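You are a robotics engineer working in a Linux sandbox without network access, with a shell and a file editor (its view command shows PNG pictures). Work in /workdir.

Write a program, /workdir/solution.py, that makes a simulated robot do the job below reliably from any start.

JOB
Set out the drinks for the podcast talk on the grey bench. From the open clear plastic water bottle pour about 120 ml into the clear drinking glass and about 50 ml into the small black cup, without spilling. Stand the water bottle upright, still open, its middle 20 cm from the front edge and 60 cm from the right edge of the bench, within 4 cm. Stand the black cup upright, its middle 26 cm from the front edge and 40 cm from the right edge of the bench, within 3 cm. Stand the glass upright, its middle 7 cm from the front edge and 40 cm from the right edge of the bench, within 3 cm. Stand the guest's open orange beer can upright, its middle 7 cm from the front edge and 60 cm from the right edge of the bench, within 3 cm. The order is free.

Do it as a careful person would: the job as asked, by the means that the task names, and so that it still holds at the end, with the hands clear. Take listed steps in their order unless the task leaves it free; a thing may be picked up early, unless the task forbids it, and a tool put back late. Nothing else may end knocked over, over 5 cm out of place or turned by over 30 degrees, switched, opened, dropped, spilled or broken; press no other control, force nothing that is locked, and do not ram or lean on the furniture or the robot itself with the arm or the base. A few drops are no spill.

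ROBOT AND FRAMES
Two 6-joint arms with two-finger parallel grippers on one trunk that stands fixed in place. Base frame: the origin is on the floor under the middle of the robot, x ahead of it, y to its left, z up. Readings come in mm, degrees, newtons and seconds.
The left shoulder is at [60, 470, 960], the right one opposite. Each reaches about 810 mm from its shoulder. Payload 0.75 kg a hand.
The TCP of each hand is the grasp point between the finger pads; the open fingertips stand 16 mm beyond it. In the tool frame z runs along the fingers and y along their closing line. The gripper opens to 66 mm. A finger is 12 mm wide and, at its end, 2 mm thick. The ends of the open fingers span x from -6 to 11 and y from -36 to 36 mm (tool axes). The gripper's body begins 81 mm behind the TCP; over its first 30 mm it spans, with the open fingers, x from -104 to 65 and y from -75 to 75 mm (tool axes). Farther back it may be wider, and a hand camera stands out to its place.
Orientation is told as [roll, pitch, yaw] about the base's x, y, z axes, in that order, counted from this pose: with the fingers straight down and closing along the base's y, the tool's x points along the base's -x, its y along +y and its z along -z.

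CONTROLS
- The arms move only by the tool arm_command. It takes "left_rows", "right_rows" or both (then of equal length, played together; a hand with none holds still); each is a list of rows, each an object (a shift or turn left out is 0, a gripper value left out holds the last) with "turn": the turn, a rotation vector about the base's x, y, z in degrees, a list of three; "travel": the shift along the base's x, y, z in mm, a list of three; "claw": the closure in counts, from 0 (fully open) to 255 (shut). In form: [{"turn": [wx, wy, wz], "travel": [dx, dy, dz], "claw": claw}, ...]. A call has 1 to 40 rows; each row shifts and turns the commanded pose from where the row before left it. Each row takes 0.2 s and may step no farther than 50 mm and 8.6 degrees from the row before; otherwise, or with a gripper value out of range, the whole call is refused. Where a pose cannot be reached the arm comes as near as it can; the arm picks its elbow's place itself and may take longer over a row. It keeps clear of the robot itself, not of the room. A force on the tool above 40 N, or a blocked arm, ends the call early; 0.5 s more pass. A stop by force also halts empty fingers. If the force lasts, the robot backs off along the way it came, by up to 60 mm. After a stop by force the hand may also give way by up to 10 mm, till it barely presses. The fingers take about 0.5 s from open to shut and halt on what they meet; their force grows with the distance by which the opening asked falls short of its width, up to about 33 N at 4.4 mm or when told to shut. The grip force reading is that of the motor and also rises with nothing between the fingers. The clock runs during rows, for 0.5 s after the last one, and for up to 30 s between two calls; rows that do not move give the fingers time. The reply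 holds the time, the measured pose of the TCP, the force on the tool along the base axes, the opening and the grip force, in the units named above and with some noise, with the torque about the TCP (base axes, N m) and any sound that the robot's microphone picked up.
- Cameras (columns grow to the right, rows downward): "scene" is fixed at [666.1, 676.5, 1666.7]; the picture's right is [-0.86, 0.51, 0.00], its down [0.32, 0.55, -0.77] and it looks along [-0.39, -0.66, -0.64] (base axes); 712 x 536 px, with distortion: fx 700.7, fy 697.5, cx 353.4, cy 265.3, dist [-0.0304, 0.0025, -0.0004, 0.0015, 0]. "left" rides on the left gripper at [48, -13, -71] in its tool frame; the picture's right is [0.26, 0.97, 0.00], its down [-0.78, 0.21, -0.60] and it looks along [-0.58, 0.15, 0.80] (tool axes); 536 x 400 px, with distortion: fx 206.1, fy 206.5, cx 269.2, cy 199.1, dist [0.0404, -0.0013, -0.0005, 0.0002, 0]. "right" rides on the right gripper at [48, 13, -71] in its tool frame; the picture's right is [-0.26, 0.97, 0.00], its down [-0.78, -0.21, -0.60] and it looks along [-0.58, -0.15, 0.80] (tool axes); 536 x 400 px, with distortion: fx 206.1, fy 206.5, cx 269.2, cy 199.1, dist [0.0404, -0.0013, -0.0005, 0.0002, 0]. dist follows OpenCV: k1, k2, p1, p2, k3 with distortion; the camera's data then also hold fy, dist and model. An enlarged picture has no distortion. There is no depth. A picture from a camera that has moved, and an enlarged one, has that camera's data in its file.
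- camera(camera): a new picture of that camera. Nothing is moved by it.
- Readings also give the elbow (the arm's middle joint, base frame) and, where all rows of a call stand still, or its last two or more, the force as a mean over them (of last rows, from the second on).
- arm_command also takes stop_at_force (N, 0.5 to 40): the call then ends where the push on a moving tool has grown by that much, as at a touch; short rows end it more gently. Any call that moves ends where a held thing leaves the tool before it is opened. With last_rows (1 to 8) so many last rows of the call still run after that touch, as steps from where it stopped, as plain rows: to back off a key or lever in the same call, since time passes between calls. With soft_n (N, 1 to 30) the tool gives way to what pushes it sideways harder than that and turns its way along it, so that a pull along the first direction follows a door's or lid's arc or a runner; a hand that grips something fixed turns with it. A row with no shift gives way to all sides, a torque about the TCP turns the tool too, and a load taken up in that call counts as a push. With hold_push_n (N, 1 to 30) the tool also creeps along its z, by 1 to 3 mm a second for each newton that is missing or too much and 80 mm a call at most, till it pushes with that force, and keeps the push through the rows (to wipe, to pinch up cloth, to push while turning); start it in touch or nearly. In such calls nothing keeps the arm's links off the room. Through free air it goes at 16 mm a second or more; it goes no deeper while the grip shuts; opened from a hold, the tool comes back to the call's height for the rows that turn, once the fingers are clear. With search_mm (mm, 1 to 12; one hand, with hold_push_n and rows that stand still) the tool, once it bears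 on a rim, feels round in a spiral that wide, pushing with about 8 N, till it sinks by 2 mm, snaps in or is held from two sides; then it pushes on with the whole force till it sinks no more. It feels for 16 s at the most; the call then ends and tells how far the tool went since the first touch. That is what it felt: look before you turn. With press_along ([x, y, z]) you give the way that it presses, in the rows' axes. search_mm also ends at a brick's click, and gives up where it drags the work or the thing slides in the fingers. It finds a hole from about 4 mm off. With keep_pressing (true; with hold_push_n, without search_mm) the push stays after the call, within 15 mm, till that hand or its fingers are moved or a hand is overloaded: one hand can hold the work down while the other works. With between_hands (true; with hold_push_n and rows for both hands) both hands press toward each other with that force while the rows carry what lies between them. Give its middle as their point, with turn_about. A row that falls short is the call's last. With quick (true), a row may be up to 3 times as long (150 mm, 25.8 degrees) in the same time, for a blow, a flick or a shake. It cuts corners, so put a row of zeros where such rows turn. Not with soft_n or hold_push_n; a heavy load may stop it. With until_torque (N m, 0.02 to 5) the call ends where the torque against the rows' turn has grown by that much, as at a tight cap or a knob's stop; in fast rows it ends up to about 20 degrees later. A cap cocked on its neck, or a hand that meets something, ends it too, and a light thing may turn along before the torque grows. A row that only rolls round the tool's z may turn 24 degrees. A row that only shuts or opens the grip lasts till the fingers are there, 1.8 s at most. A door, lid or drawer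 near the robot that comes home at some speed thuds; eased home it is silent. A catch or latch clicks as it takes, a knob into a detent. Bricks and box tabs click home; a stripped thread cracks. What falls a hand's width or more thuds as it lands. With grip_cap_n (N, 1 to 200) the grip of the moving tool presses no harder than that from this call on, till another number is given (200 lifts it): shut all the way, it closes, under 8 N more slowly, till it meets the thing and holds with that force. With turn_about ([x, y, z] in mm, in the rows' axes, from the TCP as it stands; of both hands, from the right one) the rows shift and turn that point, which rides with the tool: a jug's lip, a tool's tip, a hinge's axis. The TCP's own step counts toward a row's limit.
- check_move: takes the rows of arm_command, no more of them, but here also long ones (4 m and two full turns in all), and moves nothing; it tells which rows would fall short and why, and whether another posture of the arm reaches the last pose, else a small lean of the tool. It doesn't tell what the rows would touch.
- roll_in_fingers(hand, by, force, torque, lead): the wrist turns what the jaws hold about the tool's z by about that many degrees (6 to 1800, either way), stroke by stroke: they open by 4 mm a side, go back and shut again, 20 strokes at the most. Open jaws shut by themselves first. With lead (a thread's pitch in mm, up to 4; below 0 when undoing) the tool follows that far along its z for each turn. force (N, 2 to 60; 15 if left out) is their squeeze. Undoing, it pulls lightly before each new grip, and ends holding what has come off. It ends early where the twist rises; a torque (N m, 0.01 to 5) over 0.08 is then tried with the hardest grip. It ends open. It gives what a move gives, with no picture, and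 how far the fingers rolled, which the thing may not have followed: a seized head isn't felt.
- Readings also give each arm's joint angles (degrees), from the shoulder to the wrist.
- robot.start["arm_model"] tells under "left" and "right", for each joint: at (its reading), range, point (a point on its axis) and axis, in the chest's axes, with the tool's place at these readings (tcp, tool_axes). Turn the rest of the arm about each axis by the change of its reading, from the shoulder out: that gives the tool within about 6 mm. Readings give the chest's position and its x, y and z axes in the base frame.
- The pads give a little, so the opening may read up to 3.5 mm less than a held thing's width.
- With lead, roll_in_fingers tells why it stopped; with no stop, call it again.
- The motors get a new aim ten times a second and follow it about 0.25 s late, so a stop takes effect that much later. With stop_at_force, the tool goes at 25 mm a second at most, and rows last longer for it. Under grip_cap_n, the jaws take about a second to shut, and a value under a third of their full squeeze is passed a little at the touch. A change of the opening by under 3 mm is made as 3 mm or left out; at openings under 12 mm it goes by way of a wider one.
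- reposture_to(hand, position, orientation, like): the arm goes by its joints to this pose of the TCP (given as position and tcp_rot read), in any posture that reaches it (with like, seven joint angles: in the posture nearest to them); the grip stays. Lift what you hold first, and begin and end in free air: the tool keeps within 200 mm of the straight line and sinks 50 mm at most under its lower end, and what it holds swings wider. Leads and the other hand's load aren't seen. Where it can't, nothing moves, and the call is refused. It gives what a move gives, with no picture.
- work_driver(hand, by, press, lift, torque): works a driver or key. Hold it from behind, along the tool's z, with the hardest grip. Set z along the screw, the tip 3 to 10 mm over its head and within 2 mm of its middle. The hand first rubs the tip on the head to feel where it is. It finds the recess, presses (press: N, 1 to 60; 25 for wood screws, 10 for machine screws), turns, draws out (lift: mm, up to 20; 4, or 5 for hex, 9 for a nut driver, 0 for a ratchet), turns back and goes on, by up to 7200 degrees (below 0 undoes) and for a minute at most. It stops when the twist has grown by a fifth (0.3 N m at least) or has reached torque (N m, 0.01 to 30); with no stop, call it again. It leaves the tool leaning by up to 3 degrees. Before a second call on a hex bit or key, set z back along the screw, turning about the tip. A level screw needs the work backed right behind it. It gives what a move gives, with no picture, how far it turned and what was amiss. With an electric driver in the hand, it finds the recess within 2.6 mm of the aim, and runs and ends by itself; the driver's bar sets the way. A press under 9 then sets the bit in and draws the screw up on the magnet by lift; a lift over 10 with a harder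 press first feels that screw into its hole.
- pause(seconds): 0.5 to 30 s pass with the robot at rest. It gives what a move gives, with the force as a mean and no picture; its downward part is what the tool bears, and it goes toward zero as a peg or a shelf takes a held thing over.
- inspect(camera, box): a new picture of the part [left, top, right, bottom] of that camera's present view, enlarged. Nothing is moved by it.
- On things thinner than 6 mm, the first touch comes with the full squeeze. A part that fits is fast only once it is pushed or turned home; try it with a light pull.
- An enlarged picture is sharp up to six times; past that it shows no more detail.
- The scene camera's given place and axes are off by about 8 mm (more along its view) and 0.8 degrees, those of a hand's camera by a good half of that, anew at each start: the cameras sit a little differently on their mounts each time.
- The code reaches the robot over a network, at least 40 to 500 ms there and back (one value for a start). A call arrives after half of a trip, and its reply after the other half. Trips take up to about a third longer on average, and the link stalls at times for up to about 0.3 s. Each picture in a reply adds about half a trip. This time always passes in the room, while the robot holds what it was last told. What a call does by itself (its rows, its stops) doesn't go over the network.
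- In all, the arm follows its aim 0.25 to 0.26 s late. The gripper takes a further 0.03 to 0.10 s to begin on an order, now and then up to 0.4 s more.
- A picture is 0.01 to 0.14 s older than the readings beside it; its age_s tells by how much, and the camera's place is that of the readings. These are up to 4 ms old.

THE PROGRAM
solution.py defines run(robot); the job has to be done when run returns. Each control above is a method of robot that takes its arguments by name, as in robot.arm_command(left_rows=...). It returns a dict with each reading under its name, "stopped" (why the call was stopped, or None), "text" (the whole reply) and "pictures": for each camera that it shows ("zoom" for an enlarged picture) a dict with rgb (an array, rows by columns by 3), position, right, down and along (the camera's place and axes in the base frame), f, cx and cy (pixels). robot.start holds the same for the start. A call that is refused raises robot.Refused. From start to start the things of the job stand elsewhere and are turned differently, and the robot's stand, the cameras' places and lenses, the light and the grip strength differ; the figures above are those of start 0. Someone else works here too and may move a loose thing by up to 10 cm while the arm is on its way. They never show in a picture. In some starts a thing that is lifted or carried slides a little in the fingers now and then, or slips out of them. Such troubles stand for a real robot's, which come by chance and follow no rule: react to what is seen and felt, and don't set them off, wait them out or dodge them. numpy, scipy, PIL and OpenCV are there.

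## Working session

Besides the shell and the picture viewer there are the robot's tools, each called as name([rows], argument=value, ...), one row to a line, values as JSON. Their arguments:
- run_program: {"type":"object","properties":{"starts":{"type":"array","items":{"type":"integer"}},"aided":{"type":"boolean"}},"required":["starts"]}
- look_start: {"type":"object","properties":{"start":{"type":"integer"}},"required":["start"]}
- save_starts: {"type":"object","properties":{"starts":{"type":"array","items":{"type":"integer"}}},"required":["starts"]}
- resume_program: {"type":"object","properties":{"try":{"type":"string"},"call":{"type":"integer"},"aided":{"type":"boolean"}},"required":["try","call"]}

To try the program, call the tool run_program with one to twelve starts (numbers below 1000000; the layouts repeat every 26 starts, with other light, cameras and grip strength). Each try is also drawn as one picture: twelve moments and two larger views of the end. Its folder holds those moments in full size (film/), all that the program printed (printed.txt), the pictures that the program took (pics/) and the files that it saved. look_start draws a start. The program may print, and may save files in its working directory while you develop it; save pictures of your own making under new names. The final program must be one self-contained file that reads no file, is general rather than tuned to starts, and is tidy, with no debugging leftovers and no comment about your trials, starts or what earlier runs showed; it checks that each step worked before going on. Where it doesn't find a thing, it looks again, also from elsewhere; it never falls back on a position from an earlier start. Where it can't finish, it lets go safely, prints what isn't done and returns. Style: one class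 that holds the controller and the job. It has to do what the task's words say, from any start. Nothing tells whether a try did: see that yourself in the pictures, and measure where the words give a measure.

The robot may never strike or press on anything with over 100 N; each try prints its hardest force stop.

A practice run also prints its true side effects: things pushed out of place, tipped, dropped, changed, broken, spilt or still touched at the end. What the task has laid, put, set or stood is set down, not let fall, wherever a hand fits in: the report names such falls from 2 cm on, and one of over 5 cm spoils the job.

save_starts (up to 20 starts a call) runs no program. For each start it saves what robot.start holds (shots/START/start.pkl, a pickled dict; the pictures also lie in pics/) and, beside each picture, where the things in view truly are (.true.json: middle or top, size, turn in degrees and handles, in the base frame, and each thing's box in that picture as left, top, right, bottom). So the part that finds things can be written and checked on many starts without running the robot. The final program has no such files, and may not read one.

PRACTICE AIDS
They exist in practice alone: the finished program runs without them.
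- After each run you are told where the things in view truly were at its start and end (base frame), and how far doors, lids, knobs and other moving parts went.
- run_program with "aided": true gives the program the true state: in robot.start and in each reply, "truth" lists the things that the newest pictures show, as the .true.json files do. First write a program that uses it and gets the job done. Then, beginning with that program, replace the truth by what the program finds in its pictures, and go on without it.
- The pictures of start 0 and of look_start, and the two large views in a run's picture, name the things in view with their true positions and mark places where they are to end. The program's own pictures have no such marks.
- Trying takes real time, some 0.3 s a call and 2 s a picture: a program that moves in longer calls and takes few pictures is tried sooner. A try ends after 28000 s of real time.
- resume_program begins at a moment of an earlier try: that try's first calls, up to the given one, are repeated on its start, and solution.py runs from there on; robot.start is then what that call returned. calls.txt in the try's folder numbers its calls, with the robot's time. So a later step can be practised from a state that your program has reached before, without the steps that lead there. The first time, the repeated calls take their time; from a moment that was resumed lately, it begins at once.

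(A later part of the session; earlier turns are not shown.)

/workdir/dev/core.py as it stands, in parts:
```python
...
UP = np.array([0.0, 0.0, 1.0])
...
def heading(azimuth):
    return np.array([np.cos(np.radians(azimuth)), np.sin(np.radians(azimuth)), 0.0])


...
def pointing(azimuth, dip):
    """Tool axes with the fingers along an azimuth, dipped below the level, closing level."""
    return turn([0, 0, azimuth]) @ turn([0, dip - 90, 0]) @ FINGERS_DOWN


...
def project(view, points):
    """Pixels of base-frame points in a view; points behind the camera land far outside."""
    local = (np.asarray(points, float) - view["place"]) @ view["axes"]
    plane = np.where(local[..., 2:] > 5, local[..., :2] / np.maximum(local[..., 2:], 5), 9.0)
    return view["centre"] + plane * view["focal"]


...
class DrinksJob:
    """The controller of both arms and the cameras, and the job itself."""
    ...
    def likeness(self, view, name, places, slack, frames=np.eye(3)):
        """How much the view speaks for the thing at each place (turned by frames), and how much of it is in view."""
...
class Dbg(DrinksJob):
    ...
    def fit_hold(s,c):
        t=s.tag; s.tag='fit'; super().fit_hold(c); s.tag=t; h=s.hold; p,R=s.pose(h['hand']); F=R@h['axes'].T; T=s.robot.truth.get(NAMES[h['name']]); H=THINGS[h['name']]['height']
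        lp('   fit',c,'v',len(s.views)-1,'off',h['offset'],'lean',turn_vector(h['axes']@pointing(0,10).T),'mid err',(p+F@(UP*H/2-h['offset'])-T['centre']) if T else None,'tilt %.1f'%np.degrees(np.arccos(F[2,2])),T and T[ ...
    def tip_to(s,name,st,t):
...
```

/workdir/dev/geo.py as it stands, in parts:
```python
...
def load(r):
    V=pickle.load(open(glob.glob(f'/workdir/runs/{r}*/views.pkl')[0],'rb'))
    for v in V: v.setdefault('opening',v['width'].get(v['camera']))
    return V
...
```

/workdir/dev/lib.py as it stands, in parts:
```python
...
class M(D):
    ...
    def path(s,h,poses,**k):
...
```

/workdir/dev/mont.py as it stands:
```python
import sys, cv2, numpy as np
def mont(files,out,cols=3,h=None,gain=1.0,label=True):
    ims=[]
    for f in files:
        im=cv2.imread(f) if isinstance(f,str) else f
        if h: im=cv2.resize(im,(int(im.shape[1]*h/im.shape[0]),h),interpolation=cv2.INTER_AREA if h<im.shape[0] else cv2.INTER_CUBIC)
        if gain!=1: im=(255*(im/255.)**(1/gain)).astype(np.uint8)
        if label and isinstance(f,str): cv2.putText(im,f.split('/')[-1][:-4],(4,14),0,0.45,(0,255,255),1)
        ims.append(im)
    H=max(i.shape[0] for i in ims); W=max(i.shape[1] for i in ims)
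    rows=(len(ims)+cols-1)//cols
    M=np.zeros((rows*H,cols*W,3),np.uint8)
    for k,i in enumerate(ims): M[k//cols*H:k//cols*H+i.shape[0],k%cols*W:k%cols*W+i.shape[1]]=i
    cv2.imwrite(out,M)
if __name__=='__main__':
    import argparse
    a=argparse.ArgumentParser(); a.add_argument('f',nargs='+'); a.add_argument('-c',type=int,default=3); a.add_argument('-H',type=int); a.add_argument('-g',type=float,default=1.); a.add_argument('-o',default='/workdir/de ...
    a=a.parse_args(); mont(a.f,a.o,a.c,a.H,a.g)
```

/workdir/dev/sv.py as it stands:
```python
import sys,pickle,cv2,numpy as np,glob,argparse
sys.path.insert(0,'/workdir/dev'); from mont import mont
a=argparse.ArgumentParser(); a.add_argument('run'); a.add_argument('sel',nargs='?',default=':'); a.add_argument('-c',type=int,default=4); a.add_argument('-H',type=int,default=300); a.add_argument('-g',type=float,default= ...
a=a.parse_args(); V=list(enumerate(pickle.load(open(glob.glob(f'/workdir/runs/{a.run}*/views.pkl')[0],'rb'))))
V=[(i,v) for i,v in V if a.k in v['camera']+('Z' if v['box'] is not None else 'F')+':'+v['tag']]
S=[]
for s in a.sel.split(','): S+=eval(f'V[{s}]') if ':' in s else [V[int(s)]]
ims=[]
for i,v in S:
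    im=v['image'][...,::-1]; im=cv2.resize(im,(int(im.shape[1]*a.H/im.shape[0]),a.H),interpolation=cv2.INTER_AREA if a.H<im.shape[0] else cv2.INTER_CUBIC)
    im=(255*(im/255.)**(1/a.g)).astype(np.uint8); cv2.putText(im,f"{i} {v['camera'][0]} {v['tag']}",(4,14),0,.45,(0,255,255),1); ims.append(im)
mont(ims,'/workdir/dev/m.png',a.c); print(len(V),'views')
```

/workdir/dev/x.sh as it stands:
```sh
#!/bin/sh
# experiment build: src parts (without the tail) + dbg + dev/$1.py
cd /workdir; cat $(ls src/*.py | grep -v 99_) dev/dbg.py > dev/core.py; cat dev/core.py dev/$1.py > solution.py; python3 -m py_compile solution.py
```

```bash
cd /workdir; for r in 034_start29 034_start26 033_start56; do echo == $r; grep -E "   fit| tip |POUR" runs/$r/log.txt | grep -v "^$" | cut -c1-190 | head -48; done
```

```text
== 034_start29
POUR glass stance [48.3 75. ] swing 20 vantage [-66.6  29.7  62.1  -9.   27.4   9.4]
#114 t178.5 tip glass 0.0 -> -0.0 True lip [-112.7    0.9  244.4] poured 0 R 0 brink 477 w 57.1
#116 t185.8 tip glass 60.0 -> 59.5 True lip [ -5.8  -0.2 151.9] poured 0 R 475 brink 477 w 57.1
   fit ['right', 'left'] v 45 off [ -0.8   0.  101.5] lean [-0.3  0.4 -0. ] mid err [-1.6  3.7  3.7] tilt 59.2 60
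#120 t192.1 tip glass 66.8 -> 66.4 True lip [ -2.8  -0.9 132. ] poured 0 R 461 brink 508 w 57.1
#122 t196.7 tip glass 62.8 -> 62.2 True lip [ -2.8   1.6 148.7] poured 0 R 471 brink 508 w 57.1
   fit ['right', 'left'] v 48 off [-1.   0.  99.9] lean [-0.7  0.3 -0. ] mid err [-2.7  5.2  2.8] tilt 62.0 63
#127 t205.2 tip glass 75.0 -> 75.4 True lip [ -4.4   1.4 120.1] poured 0 R 411 brink 462 w 57.1
#129 t210.4 tip glass 71.9 -> 71.9 True lip [ -3.9   0.3 121.5] poured 0 R 437 brink 462 w 57.1
   fit ['right', 'left'] v 51 off [-1.6  0.  95.9] lean [-0.4 -0.1 -0. ] mid err [-5.5  9.7  3.4] tilt 72.1 73
#134 t295.1 tip glass 79.1 -> 78.9 True lip [ -2.7   0.3 117.8] poured 0 R 365 brink 409 w 57.1
#136 t300.4 tip glass 75.7 -> 75.6 True lip [ -4.4   0.1 120. ] poured 0 R 409 brink 409 w 57.1
   fit ['right', 'left'] v 54 off [-1.  -0.  94.1] lean [-0.1 -0.3 -0. ] mid err [-6.1 10.3  3.1] tilt 75.7 76
#141 t307.6 tip glass 81.7 -> 82.0 True lip [ -4.3   0.4 115.1] poured 0 R 305 brink 358 w 57.1
#143 t312.1 tip glass 78.6 -> 78.8 True lip [ -4.1  -0.9 116.7] poured 0 R 366 brink 358 w 57.1
   fit ['right', 'left'] v 58 off [-1.  -0.  94.1] lean [-0.8 -0.  -0. ] mid err [-5.8 10.5  2.4] tilt 78.0 79
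#150 t323.1 tip glass 82.6 -> 83.0 True lip [ -3.    0.  114.1] poured 37 R 283 brink 339 w 57.1
#152 t327.6 tip glass 79.5 -> 79.4 True lip [ -2.8  -0.2 116.1] poured 37 R 357 brink 339 w 57.1
   fit ['right', 'left'] v 62 off [-1.4 -0.  94.1] lean [-1.1  0.1 -0. ] mid err [-6.4 11.4  1.6] tilt 79.1 80
#159 t338.9 tip glass 83.9 -> 83.8 True lip [ -5.1  -1.  113. ] poured 69 R 265 brink 311 w 57.1
#161 t343.4 tip glass 80.4 -> 80.6 True lip [ -4.2   0.4 116.6] poured 69 R 334 brink 311 w 57.1
   fit ['right', 'left'] v 66 off [-1.8 -0.  94.3] lean [-0.8 -0.  -0. ] mid err [-5.5 10.9  2.3] tilt 80.7 81
#168 t404.2 tip glass 84.6 -> 84.5 True lip [ -4.4  -0.4 112.8] poured 96 R 250 brink 276 w 57.1
#170 t408.6 tip glass 81.0 -> 80.7 True lip [ -4.2  -0.  114.8] poured 96 R 331 brink 276 w 57.1
   fit ['right', 'left'] v 70 off [-1.4 -0.  94.5] lean [-0.8 -0.  -0. ] mid err [-5.7 10.5  1.9] tilt 80.6 81
#177 t418.4 tip glass 84.4 -> 84.5 True lip [ -3.9  -0.1 113.2] poured 112 R 248 brink 261 w 57.1
#179 t424.2 tip glass 81.0 -> 81.0 True lip [ -3.7  -0.7 115.2] poured 112 R 326 brink 261 w 57.1
   fit ['right', 'left'] v 74 off [-1.2 -0.  94.1] lean [-1.1  0.3 -0. ] mid err [-5.8 10.6  1.6] tilt 80.6 82
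#186 t434.1 tip glass 84.6 -> 84.3 True lip [ -4.5   0.6 111.8] poured 114 R 253 brink 256 w 57.1
#188 t438.6 tip glass 80.8 -> 80.8 True lip [ -4.3  -0.2 115.4] poured 114 R 329 brink 256 w 57.1
#193 t454.0 tip glass 0.0 -> -0.3 True lip [-116.3    0.3  244.9] poured 119 R 0 brink 257 w 56.6
POUR cup stance [38.7 75. ] swing 20 vantage [ -51.6   29.4   43.7  -13.9   53.8 -108.4]
#198 t465.3 tip cup 0.0 -> -0.0 True lip [-114.6    0.   244.3] poured 0 R 0 brink 257 w 56.6
#200 t473.2 tip cup 60.0 -> 59.5 True lip [ -3.9  -2.8 150.2] poured 0 R 475 brink 257 w 56.6
   fit ['right', 'left'] v 80 off [  3.2  -0.  103.3] lean [-0.9  3.9  0. ] mid err [-1.8  2.5  2.1] tilt 58.8 60
#204 t480.3 tip cup 84.3 -> 84.7 True lip [-4.3 -0.5 72.5] poured 0 R 244 brink 287 w 56.6
#206 t484.8 tip cup 81.4 -> 82.0 True lip [-3.4 -1.9 81.1] poured 0 R 305 brink 287 w 56.6
   fit ['right', 'left'] v 83 off [  3.   -0.  101.9] lean [-2.4  4.5 -0. ] mid err [-2.4  3.4 -0.4] tilt 80.2 83
#211 t492.0 tip cup 84.9 -> 85.2 True lip [-3.6 -0.7 75.2] poured 0 R 233 brink 274 w 56.6
#213 t496.6 tip cup 81.8 -> 82.0 True lip [-4.8 -0.  79. ] poured 0 R 304 brink 274 w 56.6
   fit ['right', 'left'] v 87 off [  2.6  -0.  102.1] lean [-2.4  4.8 -0. ] mid err [-1.2  4.2 -0.5] tilt 82.0 85
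#220 t506.9 tip cup 84.7 -> 84.8 True lip [-3.1  0.3 74.8] poured 38 R 243 brink 259 w 56.6
#222 t511.4 tip cup 81.3 -> 81.4 True lip [-3.1 -0.8 79.7] poured 38 R 318 brink 259 w 56.6
   fit ['right', 'left'] v 91 off [  2.6  -0.  102.1] lean [-2.3  4.7 -0. ] mid err [-1.2  3.5 -0.5] tilt 81.6 84
#229 t521.5 tip cup 85.6 -> 85.9 True lip [-4.4 -1.4 76.1] poured 38 R 217 brink 239 w 56.6
#231 t526.0 tip cup 82.4 -> 82.1 True lip [-4.2  0.6 73.6] poured 38 R 302 brink 239 w 56.6
#236 t571.3 tip cup 0.0 -> 0.9 True lip [-112.2   -1.1  243.8] poured 50 R 484 brink 225 w 55.7
== 034_start26
POUR glass stance [47.5 75. ] swing 5 vantage [-63.    8.5  94.3 -16.2  16.8  17.1]
#138 t239.5 tip glass 0.0 -> 0.4 True lip [-113.1   -0.3  245.5] poured 0 R 484 brink 477 w 59.0
#140 t285.7 tip glass 60.0 -> 59.9 True lip [ -2.3   1.1 156.3] poured 0 R 474 brink 477 w 59.2
   fit ['right', 'left'] v 53 off [ 2.2 -0.  81.8] lean [-1.6 -0.4  0. ] mid err [-5.5  6.7  4.6] tilt 58.4 59
#144 t291.0 tip glass 66.5 -> 66.0 True lip [ -4.3  -0.7 134.7] poured 0 R 462 brink 508 w 59.2
#146 t295.5 tip glass 62.5 -> 62.5 True lip [ -5.8  -0.6 148.5] poured 0 R 471 brink 508 w 59.2
   fit ['right', 'left'] v 56 off [ 1.4  0.  74. ] lean [-1.7 -0.4  0. ] mid err [-8.9 12.1  5.8] tilt 62.4 64
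#151 t303.5 tip glass 74.9 -> 74.9 True lip [ -3.4  -0.  120.9] poured 0 R 415 brink 463 w 59.2
#153 t308.6 tip glass 71.5 -> 71.2 True lip [ -3.8  -0.3 123.1] poured 0 R 441 brink 463 w 59.2
   fit ['right', 'left'] v 59 off [ 2.   0.  80.8] lean [-0.7  1.6  0. ] mid err [-7.4  7.8  1.2] tilt 71.7 72
#158 t316.1 tip glass 79.0 -> 79.2 True lip [ -3.1   1.7 117.3] poured 0 R 361 brink 412 w 59.2
#160 t320.6 tip glass 75.7 -> 75.6 True lip [ -4.6   1.1 119.8] poured 0 R 408 brink 412 w 59.2
   fit ['right', 'left'] v 62 off [ 2.4  0.  84.6] lean [-1.2  1.6  0. ] mid err [-5.5  5.1  0.7] tilt 74.9 76
#165 t331.0 tip glass 81.4 -> 81.9 True lip [ -3.8  -0.1 114.4] poured 0 R 307 brink 365 w 59.2
#167 t335.5 tip glass 78.3 -> 78.3 True lip [ -4.    0.8 118. ] poured 0 R 375 brink 365 w 59.2
   fit ['right', 'left'] v 65 off [ 1.8  0.  90.8] lean [-1.3  2.3  0. ] mid err [-2.1  0.2 -0.9] tilt 78.1 79
#172 t343.7 tip glass 83.8 -> 83.8 True lip [ -4.5   0.  113.3] poured 0 R 265 brink 313 w 59.2
#174 t348.3 tip glass 80.4 -> 80.6 True lip [ -3.6  -1.4 115.7] poured 0 R 334 brink 313 w 59.2
   fit ['right', 'left'] v 69 off [ 2.4  0.  90.2] lean [-1.3  2.1  0. ] mid err [-1.9  0.7 -1. ] tilt 80.5 82
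#181 t358.2 tip glass 85.2 -> 85.3 True lip [ -3.8  -0.6 112.4] poured 27 R 232 brink 282 w 59.2
#183 t398.1 tip glass 81.8 -> 82.1 True lip [ -5.4  -0.2 115.2] poured 27 R 303 brink 282 w 59.0
   fit ['right', 'left'] v 73 off [ 2.2  0.  90.6] lean [-1.3  2.4  0. ] mid err [-2.5  0.3 -1.3] tilt 81.9 83
#190 t409.7 tip glass 86.0 -> 86.3 True lip [ -4.5  -0.2 113.1] poured 72 R 209 brink 264 w 59.0
#192 t414.2 tip glass 82.7 -> 82.8 True lip [ -2.8   0.  114.3] poured 72 R 286 brink 264 w 59.0
   fit ['right', 'left'] v 77 off [ 2.4  0.  90.6] lean [-1.3  2.3  0. ] mid err [-1.9  0.7 -0.9] tilt 82.8 84
#199 t425.2 tip glass 87.9 -> 87.8 True lip [ -3.4   0.3 111.2] poured 83 R 176 brink 217 w 59.0
#201 t429.7 tip glass 84.3 -> 84.1 True lip [ -3.7   0.5 114.1] poured 83 R 258 brink 217 w 59.0
   fit ['right', 'left'] v 81 off [ 3.   0.  91.6] lean [-1.6  1.9  0. ] mid err [-2.1 -1.3 -1.6] tilt 84.0 86
#208 t439.1 tip glass 87.4 -> 87.9 True lip [ -4.3  -0.1 110.1] poured 109 R 174 brink 197 w 59.0
#210 t443.6 tip glass 84.4 -> 84.3 True lip [ -3.5   0.9 112.6] poured 109 R 253 brink 197 w 59.0
#215 t459.3 tip glass 0.0 -> 0.3 True lip [-113.9   -0.4  245.9] poured 118 R 484 brink 179 w 59.0
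POUR cup stance [19.4 75. ] swing -10 vantage [-40.3  44.1  38.6 -36.5  54.7 -78.5]
#220 t470.8 tip cup 0.0 -> -0.2 True lip [-115.    -0.4  244.7] poured 0 R 0 brink 179 w 58.8
#222 t478.6 tip cup 60.0 -> 59.6 True lip [ -3.8  -0.2 150.8] poured 0 R 474 brink 179 w 59.0
   fit ['right', 'left'] v 87 off [ 2.2  0.  91.6] lean [0.  3.3 0.1] mid err [-1.8 -0.3 -1.9] tilt 60.8 61
#226 t485.6 tip cup 87.9 -> 88.0 True lip [-4.1 -0.6 72.2] poured 0 R 170 brink 208 w 59.0
#228 t490.0 tip cup 84.4 -> 84.3 True lip [-4.   0.1 71.5] poured 0 R 254 brink 208 w 59.0
   fit ['right', 'left'] v 90 off [ 2.4  0.  91.4] lean [-0.3  3.5  0.1] mid err [-2.4 -0.2 -3. ] tilt 84.0 85
#233 t496.9 tip cup 89.1 -> 89.2 True lip [-4.5 -0.2 73.3] poured 0 R 145 brink 180 w 59.0
#235 t501.4 tip cup 85.6 -> 85.5 True lip [-4.3  0.2 73.7] poured 0 R 228 brink 180 w 59.0
   fit ['right', 'left'] v 94 off [ 2.6  0.  91.8] lean [0.1 3.6 0.1] mid err [-2.1 -1.1 -2.9] tilt 85.9 86
#242 t511.4 tip cup 90.7 -> 91.0 True lip [-3.9  0.3 73.3] poured 12 R 107 brink 147 w 59.0
#244 t516.0 tip cup 87.5 -> 88.0 True lip [-3.4  0.1 73.4] poured 12 R 172 brink 147 w 58.8
   fit ['right', 'left'] v 98 off [ 4.2  0.  82.8] lean [0.1 3.6 0.1] mid err [-4.5  8.9  1.4] tilt 87.8 88
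#251 t556.2 tip cup 91.3 -> 90.9 True lip [-4.1  0.1 76.9] poured 33 R 110 brink 121 w 58.8
#253 t560.7 tip cup 87.6 -> 87.6 True lip [-4.   0.7 72.9] poured 33 R 179 brink 121 w 58.8
   fit ['right', 'left'] v 102 off [ 2.  0. 91.] lean [-0.3  3.7  0.1] mid err [-1.6  0.4 -2.7] tilt 87.3 88
#260 t570.0 tip cup 90.9 -> 91.0 True lip [-4.7 -0.5 73.2] poured 41 R 107 brink 119 w 58.8
== 033_start56
POUR glass stance [48. 75.] swing 5 vantage [-63.2   8.   94.9 -16.4  16.6  17.3]
#152 t219.9 tip glass 0.0 -> 0.2 True lip [-111.1    1.3  245.7] poured 0 R 484 brink 477 w 58.8
#154 t227.1 tip glass 60.0 -> 59.7 True lip [ -2.9  -0.2 155.9] poured 0 R 474 brink 477 w 58.8
   fit ['right', 'left'] v 56 off [-2.   0.  82.6] lean [ 0.1  0.3 -0. ] mid err [0.6 1.3 4.3] tilt 59.8 60
#158 t230.5 tip glass 66.9 -> 66.9 True lip [ -3.9  -0.9 132. ] poured 0 R 460 brink 507 w 58.8
#160 t234.5 tip glass 63.4 -> 63.4 True lip [ -4.5  -1.2 144.1] poured 0 R 469 brink 507 w 58.8
   fit ['right', 'left'] v 59 off [-3.4 -0.  75.6] lean [0.7 0.1 0. ] mid err [-2.1  7.8  5.9] tilt 64.0 63
#165 t240.6 tip glass 75.3 -> 75.6 True lip [ -4.3   0.4 120.5] poured 0 R 408 brink 458 w 58.8
#167 t244.5 tip glass 72.2 -> 71.9 True lip [ -4.    0.5 123.1] poured 0 R 437 brink 458 w 58.8
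   fit ['right', 'left'] v 62 off [-2.4 -0.  76.6] lean [-0.  0.  0.] mid err [-2.9  7.   5. ] tilt 71.3 71
#172 t250.1 tip glass 79.0 -> 78.7 True lip [ -3.7  -0.4 118.6] poured 0 R 368 brink 411 w 58.8
#174 t254.1 tip glass 75.1 -> 74.7 True lip [ -4.6   1.  120.9] poured 0 R 417 brink 411 w 58.8
   fit ['right', 'left'] v 66 off [-2.2 -0.  89.6] lean [-0.8  0.9  0. ] mid err [ 3.7 -3.4  1. ] tilt 73.7 75
#181 t261.8 tip glass 80.5 -> 80.7 True lip [ -4.4  -0.9 114.6] poured 7 R 332 brink 383 w 58.8
#183 t265.7 tip glass 77.2 -> 77.6 True lip [ -4.2  -1.1 116.9] poured 7 R 386 brink 383 w 58.8
   fit ['right', 'left'] v 70 off [-2.2 -0.  90.6] lean [-0.5  0.7  0. ] mid err [ 4.6 -3.8  1.3] tilt 77.9 78
#190 t273.1 tip glass 82.0 -> 81.8 True lip [ -4.1  -0.1 115.7] poured 43 R 309 brink 352 w 58.8
#192 t277.2 tip glass 78.3 -> 78.2 True lip [ -4.2  -1.  117.4] poured 43 R 377 brink 352 w 58.8
   fit ['right', 'left'] v 74 off [-2.   0.  90.6] lean [-0.4  0.4  0. ] mid err [ 3.9 -3.8  0.4] tilt 78.4 79
#199 t285.1 tip glass 83.6 -> 83.6 True lip [ -4.3  -0.5 114.4] poured 60 R 269 brink 318 w 58.8
#201 t289.0 tip glass 80.1 -> 80.3 True lip [ -5.3  -0.8 117. ] poured 60 R 339 brink 318 w 58.8
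   fit ['right', 'left'] v 78 off [-2.   0.  91.2] lean [-0.7  0.4  0. ] mid err [ 4.6 -4.7  0.6] tilt 79.8 81
#208 t296.5 tip glass 83.9 -> 84.1 True lip [ -3.1   0.2 113.3] poured 92 R 259 brink 297 w 58.8
#210 t300.4 tip glass 80.6 -> 80.5 True lip [ -4.9   0.6 117.1] poured 92 R 335 brink 297 w 58.8
   fit ['right', 'left'] v 82 off [-1.6  0.  91. ] lean [-0.8  0.4 -0. ] mid err [ 4.5 -4.6  1. ] tilt 80.4 81
#217 t307.7 tip glass 83.9 -> 83.4 True lip [ -5.4  -1.1 113.7] poured 111 R 275 brink 274 w 58.8
#219 t311.7 tip glass 79.9 -> 79.9 True lip [ -3.   -0.3 117. ] poured 111 R 348 brink 274 w 58.8
   fit ['right', 'left'] v 86 off [-1.6 -0.  91.4] lean [-0.8  0.4 -0. ] mid err [ 4.  -4.4  1.3] tilt 79.8 81
#226 t319.2 tip glass 83.8 -> 83.9 True lip [ -4.3   0.1 113.5] poured 112 R 263 brink 275 w 58.8
#228 t323.2 tip glass 80.3 -> 80.3 True lip [ -4.3  -0.2 116.4] poured 112 R 340 brink 275 w 58.8
#237 t341.1 tip glass 0.0 -> 0.2 True lip [-114.2    0.2  246.2] poured 120 R 484 brink 270 w 58.5
POUR cup stance [18.9 75. ] swing -10 vantage [-40.5  46.   35.1 -35.8  56.  -79.7]
#242 t350.5 tip cup 0.0 -> -0.6 True lip [-115.5   -0.7  244.8] poured 0 R 0 brink 270 w 58.5
#244 t357.8 tip cup 60.0 -> 60.0 True lip [ -2.5   1.  149.1] poured 0 R 474 brink 270 w 58.8
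   fit ['right', 'left'] v 94 off [-6.4 -0.  85.4] lean [-0.5  0.4  0. ] mid err [6.  1.7 2.2] tilt 60.3 61
#248 t363.0 tip cup 83.8 -> 84.2 True lip [-4.6 -0.  69.6] poured 0 R 257 brink 300 w 58.8
#250 t366.9 tip cup 80.7 -> 80.8 True lip [-3.3 -0.3 81.1] poured 0 R 330 brink 300 w 58.8
   fit ['right', 'left'] v 97 off [-7. -0. 85.] lean [-0.4  1.2  0. ] mid err [ 6.4  3.1 -0.2] tilt 80.6 81
#255 t372.2 tip cup 85.6 -> 85.7 True lip [-3.9 -0.3 75.3] poured 0 R 223 brink 258 w 58.8
#257 t376.2 tip cup 82.2 -> 82.2 True lip [-3.4 -0.6 74.9] poured 0 R 301 brink 258 w 58.8
   fit ['right', 'left'] v 101 off [-6.6 -0.  85.6] lean [1.9 1.9 0. ] mid err [ 6.   2.1 -0. ] tilt 84.2 83
#264 t383.8 tip cup 88.1 -> 87.7 True lip [-3.5 -0.1 75.4] poured 26 R 177 brink 197 w 58.8
#266 t387.7 tip cup 84.5 -> 84.8 True lip [-4.2 -0.9 71.9] poured 26 R 244 brink 197 w 58.5
   fit ['right', 'left'] v 105 off [-4.4 -0.  88. ] lean [1.2 2.7 0. ] mid err [ 4.1 -0.5  0.9] tilt 84.0 83
#273 t395.1 tip cup 87.4 -> 87.5 True lip [-4.2 -0.7 74.7] poured 38 R 182 brink 199 w 58.5
#275 t399.0 tip cup 83.9 -> 83.9 True lip [-2.9 -0.6 73.6] poured 38 R 263 brink 199 w 58.5
#280 t412.3 tip cup 0.0 -> 0.0 True lip [-114.1   -0.2  246.6] poured 47 R 484 brink 190 w 58.5
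```

```bash
cd /workdir; python3 dev/sv.py 034_start29 0:12 -k fit -c 4 -H 300; python3 - <<'E'
import pickle
V=pickle.load(open('/workdir/runs/034_start29/views.pkl','rb'))
v=[v for v in V if v['tag']=='fit'][0]
print(v.keys()); print(v['truth']['water bottle'])
E
```

```text
26 views
dict_keys(['camera', 'image', 'focal', 'centre', 'read', 'joints', 'opening', 'place', 'axes', 'tag', 'box', 'call', 'truth', 't', 'tool', 'width'])
{'name': 'water bottle', 'centre': [434.0, -404.0, 1011.0], 'size': [64.0, 64.0, 213.0], 'yaw': -1.0, 'tilt': 60, 'foot_top_z': [918.0, 1103.0]}
```

View /workdir/dev/m.png

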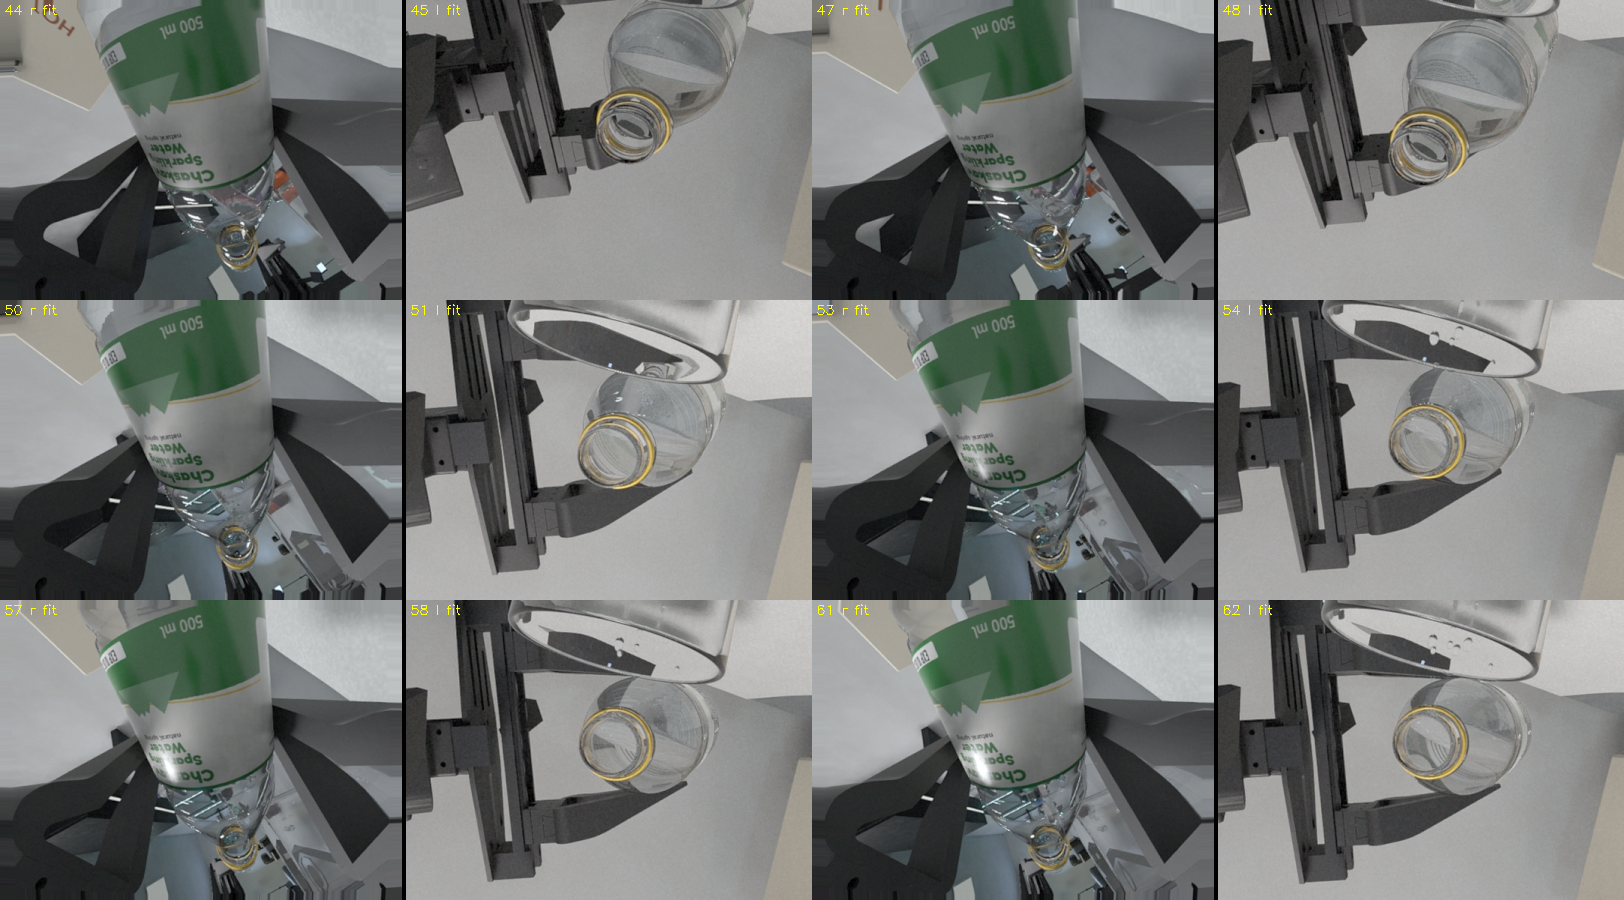

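```bash
cd /workdir; cat dev/up.py dev/geo.py | head -70; cat > dev/fh.py <<'E'
import sys; sys.path.insert(0,'/workdir/dev')
import glob,pickle,time
exec(open('/workdir/dev/core.py').read())
from mont import mont
class R0: start={}
def fit(J,v,hold,dy=False):
    tcp,tool=v['tool']['right']; frame=tool@hold['axes'].T
    def poses(c):
        frames=frame@Rotation.from_rotvec(c[:,2:3]*[0,1,0]+c[:,4:5]*[1,0,0],degrees=True).as_matrix()
        return tcp-(frames@(hold['offset']+c[:,[0,3,1]])[...,None])[...,0],frames
    best=np.zeros(5)
    for reach,n,slack in (((9,30,10,0,0),(13,41,11,1,1),0.8),((1.5,1.5,2,dy,0),(11,11,11,7 if dy else 1,1),0.3)):
        c=best+np.stack(np.meshgrid(*[np.linspace(-h,h,k) for h,k in zip(reach,n)]),-1).reshape(-1,5)
        p,f=poses(c); s=J.likeness(v,'bottle',p,slack,f)[0]; best=c[s.argmax()]
    p,f=poses(best[None]); return best,s.max(),p[0],f[0]
def overlay(v,p,F):
    im=(255*(v['image'][...,::-1]/255.)**(1/1.5)).astype(np.uint8); im=cv2.resize(im,None,fx=1.5,fy=1.5,interpolation=cv2.INTER_CUBIC)
    for r,z in ((15.6,199.3),(32.2,61.5),(32.2,111.5)):
        P=p+np.array([heading(a)*r+UP*z for a in range(0,360,10)])@F.T
        for q in project(v,P): cv2.circle(im,tuple(int(x) for x in (q+.5)*1.5),1,(0,0,255),-1)
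    return im
if __name__=='__main__':
  ims=[]
  for f in sorted(glob.glob('/workdir/runs/03[345]*/views.pkl')):
    try: V=pickle.load(open(f,'rb'))
    except Exception: continue
    c=pickle.load(open(f.replace('views','cal'),'rb')); J=DrinksJob(R0()); J.joint_error,J.mount_error=c['je'],c['me']
    W=[v for v in V if v['tag']=='fit' and v['camera']=='right']; print(f)
    hold={'offset':np.array([3,0,90.]),'axes':pointing(0,10)}
    for k,v in enumerate(W):
        t=time.time(); b,s,p,F=fit(J,v,hold,dy=1.5); T=v['truth']['water bottle']
        if k%2==0: print(b,'%.2f'%s,'mid err',p+F[:,2]*106.5-T['centre'],'tilt %.1f'%np.degrees(np.arccos(F[2,2])),T['tilt'],'%.2fs'%(time.time()-t))
        if k==2: ims.append(overlay(v,p,F))
  mont(ims[:6],'/workdir/dev/m.png',3)
E
sh dev/x.sh e18; python3 dev/fh.py
```

```text
import sys; sys.path.insert(0,'/workdir/dev')
from geo import *
def upright(v,c,half,s,zc):
    k=unit(c+UP*zc-v['place']); e=unit(np.cross(k,UP)); w=np.cross(e,k)
    X,Z=np.meshgrid(np.arange(-half[0],half[0],1/s),np.arange(half[1],-half[1],-1/s)); P=c+UP*zc+X[...,None]*e+Z[...,None]*w
    uv=project(v,P).astype(np.float32); return cv2.remap(v['image'],uv[...,0],uv[...,1],cv2.INTER_CUBIC)
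import sys,glob,pickle; sys.path.insert(0,'/workdir/dev')
from core import *
from mont import mont
def load(r):
    V=pickle.load(open(glob.glob(f'/workdir/runs/{r}*/views.pkl')[0],'rb'))
    for v in V: v.setdefault('opening',v['width'].get(v['camera']))
    return V
def rect(v,c,x0,x1,z0,z1,s=4):
    """view resampled on the upright plane through the axis at c that faces the camera"""
    k=unit((c-v['place'])*[1,1,0]); e=np.cross(k,UP)
    X,Z=np.meshgrid(np.arange(x0,x1,1/s),np.arange(z1,z0,-1/s)); P=c+X[...,None]*e+Z[...,None]*UP
    uv=project(v,P).astype(np.float32); return cv2.remap(v['image'],uv[...,0],uv[...,1],cv2.INTER_CUBIC)
def norm8(im,g=1.4): im=im.astype(np.float32); return (255*np.clip(im/np.percentile(im,99.5),0,1)**(1/g)).astype(np.uint8)
def circ(c,r,z,n=90):
    a=np.linspace(0,2*np.pi,n); return c+np.c_[r*np.cos(a),r*np.sin(a),np.full(n,z)]
def dots(im,v,P,col=(255,0,0),s=1):
    for u in project(v,P)*s+(s-1)/2: cv2.circle(im,tuple(np.round(np.clip(u,-9999,9999)*8).astype(int)),6,col,-1,cv2.LINE_AA,3)
/workdir/runs/033_start50/views.pkl
[-10.5  -7.2  -0.4   0.    0. ] 0.38 mid err [-2.7  1.1  3.8] tilt 59.5 60 0.22s
[-10.5 -16.2   4.    0.5   0. ] 0.38 mid err [-5.9 10.1  5. ] tilt 73.3 72 0.19s
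[-10.5 -19.2   2.    0.5   0. ] 0.42 mid err [-7.8 12.6  5. ] tilt 78.7 78 0.18s
[-10.5 -16.5   1.6   0.5   0. ] 0.35 mid err [-7.3 10.1  3.9] tilt 82.2 82 0.18s
[-10.5  -6.9  -0.4   0.5   0. ] 0.47 mid err [-3.5  1.6  2.3] tilt 84.0 84 0.18s
[-10.5 -30.    4.    0.5   0. ] 0.33 mid err [-0.6 24.3  5.4] tilt 85.1 84 0.18s
/workdir/runs/033_start56/views.pkl
[-9.9 -4.5 -0.4  0.5  0. ] 0.51 mid err [5.8 2.3 2.3] tilt 59.6 60 0.21s
[-9.6 -4.8 -0.8  1.   0. ] 0.58 mid err [4.9 2.5 2.2] tilt 71.1 71 0.19s
[-10.5  -5.4  -1.2   1.    0. ] 0.53 mid err [5.7 4.1 2. ] tilt 78.2 78 0.20s
[-9.  -4.8 -0.8  1.5  0. ] 0.48 mid err [4.8 2.5 1.9] tilt 80.4 81 0.23s
[-9.  -4.5 -0.8  1.   0. ] 0.50 mid err [4.3 3.  2. ] tilt 80.5 81 0.27s
[-10.2  -5.1  -1.2   1.    0. ] 0.57 mid err [6.8 3.1 1.6] tilt 81.0 81 0.26s
[-9.9 -5.1 -1.2  1.   0. ] 0.57 mid err [7.2 2.6 1.8] tilt 83.2 83 0.21s
/workdir/runs/033_start67/views.pkl
[-3.9 -3.3  0.   1.   0. ] 0.36 mid err [-2.1  0.9  0.8] tilt 59.3 59 0.23s
[-4.2 -3.6 -0.4  1.   0. ] 0.35 mid err [-2.5  0.7 -0.3] tilt 73.1 72 0.19s
[-6.9 -4.8 -2.4  1.   0. ] 0.37 mid err [-1.1  2.6 -1.4] tilt 79.9 80 0.20s
[-4.2 -4.2 -1.2  1.5  0. ] 0.35 mid err [-2.7  1.4 -0.3] tilt 83.3 83 0.20s
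[-3.6 -3.6 -0.8  0.5  0. ] 0.37 mid err [-2.9  0.6 -1.1] tilt 64.1 63 0.19s
[-3.3 -2.4  0.8  1.5  0. ] 0.35 mid err [-2.  -1.  -1.7] tilt 85.0 84 0.18s
[-3.9 -4.2 -2.  -0.5  0. ] 0.36 mid err [-3.1  1.  -3.5] tilt 87.1 87 0.19s
/workdir/runs/034_start26/views.pkl
[-5.1  0.3 -1.6 -1.   0. ] 0.40 mid err [ 0.5  3.4 -2.9] tilt 59.5 59 0.19s
[-1.5 -0.9 -4.4  1.   0. ] 0.40 mid err [-2.8  1.  -0.6] tilt 71.7 72 0.18s
[-8.4 -1.8 -6.   1.   0. ] 0.34 mid err [ 1.2  6.  -1.2] tilt 78.5 79 0.18s
[-3.  -0.9 -4.   1.   0. ] 0.33 mid err [-1.7  2.5 -1. ] tilt 82.8 83 0.18s
[-8.4 -2.1 -6.4  0.5  0. ] 0.38 mid err [ 1.3  5.9 -3. ] tilt 84.4 86 0.18s
[-7.8 -1.5 -4.4 -0.5  0. ] 0.40 mid err [ 3.9  3.5 -5.1] tilt 84.0 85 0.18s
[-6.6  1.8 -3.2 -1.   0. ] 0.39 mid err [ 3.5  0.6 -1.9] tilt 87.8 88 0.18s
/workdir/runs/034_start28/views.pkl
[-9.  -6.3 -0.8  0.   0. ] 0.49 mid err [3.3 3.4 1.6] tilt 59.6 59 0.18s
[-8.7 -6.3 -1.6  0.5  0. ] 0.49 mid err [3.4 3.2 1.9] tilt 71.3 71 0.17s
[-7.8 -6.  -1.2  0.   0. ] 0.54 mid err [2.4 2.9 1.7] tilt 78.6 78 0.18s
[-8.4 -6.3 -1.2  0.   0. ] 0.55 mid err [2.7 3.4 1.5] tilt 81.9 82 0.17s
[-8.4 -6.3 -1.6  0.   0. ] 0.56 mid err [2.8 3.3 1.4] tilt 82.5 82 0.17s
[-10.5  -4.8  -0.4  -1.    0. ] 0.40 mid err [4.  2.8 0.8] tilt 83.2 83 0.17s
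[ -5.7 -27.    5.2   1.5   0. ] 0.28 mid err [-2.  23.7  4.9] tilt 87.5 85 0.17s
/workdir/runs/034_start29/views.pkl
[-1.5 15.  -1.2  0.5  0. ] 0.53 mid err [-1.5 -0.4  1.8] tilt 59.2 60 0.18s
[-6.   9.9 -2.   0.5  0. ] 0.41 mid err [-1.5  7.3  1.4] tilt 72.0 73 0.18s
[-6.  11.4 -2.8  0.5  0. ] 0.42 mid err [-0.5  5.7  0.9] tilt 78.1 79 0.18s
[-2.4 15.6 -1.2  0.5  0. ] 0.55 mid err [-1.2  0.2  1.6] tilt 81.2 81 0.18s
[-4.8 11.4 -2.8  0.5  0. ] 0.48 mid err [-1.5  5.   0.8] tilt 81.0 82 0.18s
[-5.1  9.6 -2.   0.5  0. ] 0.31 mid err [ 2.4  7.8 -1.2] tilt 83.1 83 0.18s
[-7.8  8.4  2.   0.   0. ] 0.37 mid err [ 4.7  9.9 -2.4] tilt 85.5 84 0.18s
/workdir/runs/035_start29/views.pkl
[ 0.  11.7 -4.   0.5  0. ] 0.48 mid err [-2.2  3.   2.7] tilt 59.1 59 0.18s
```

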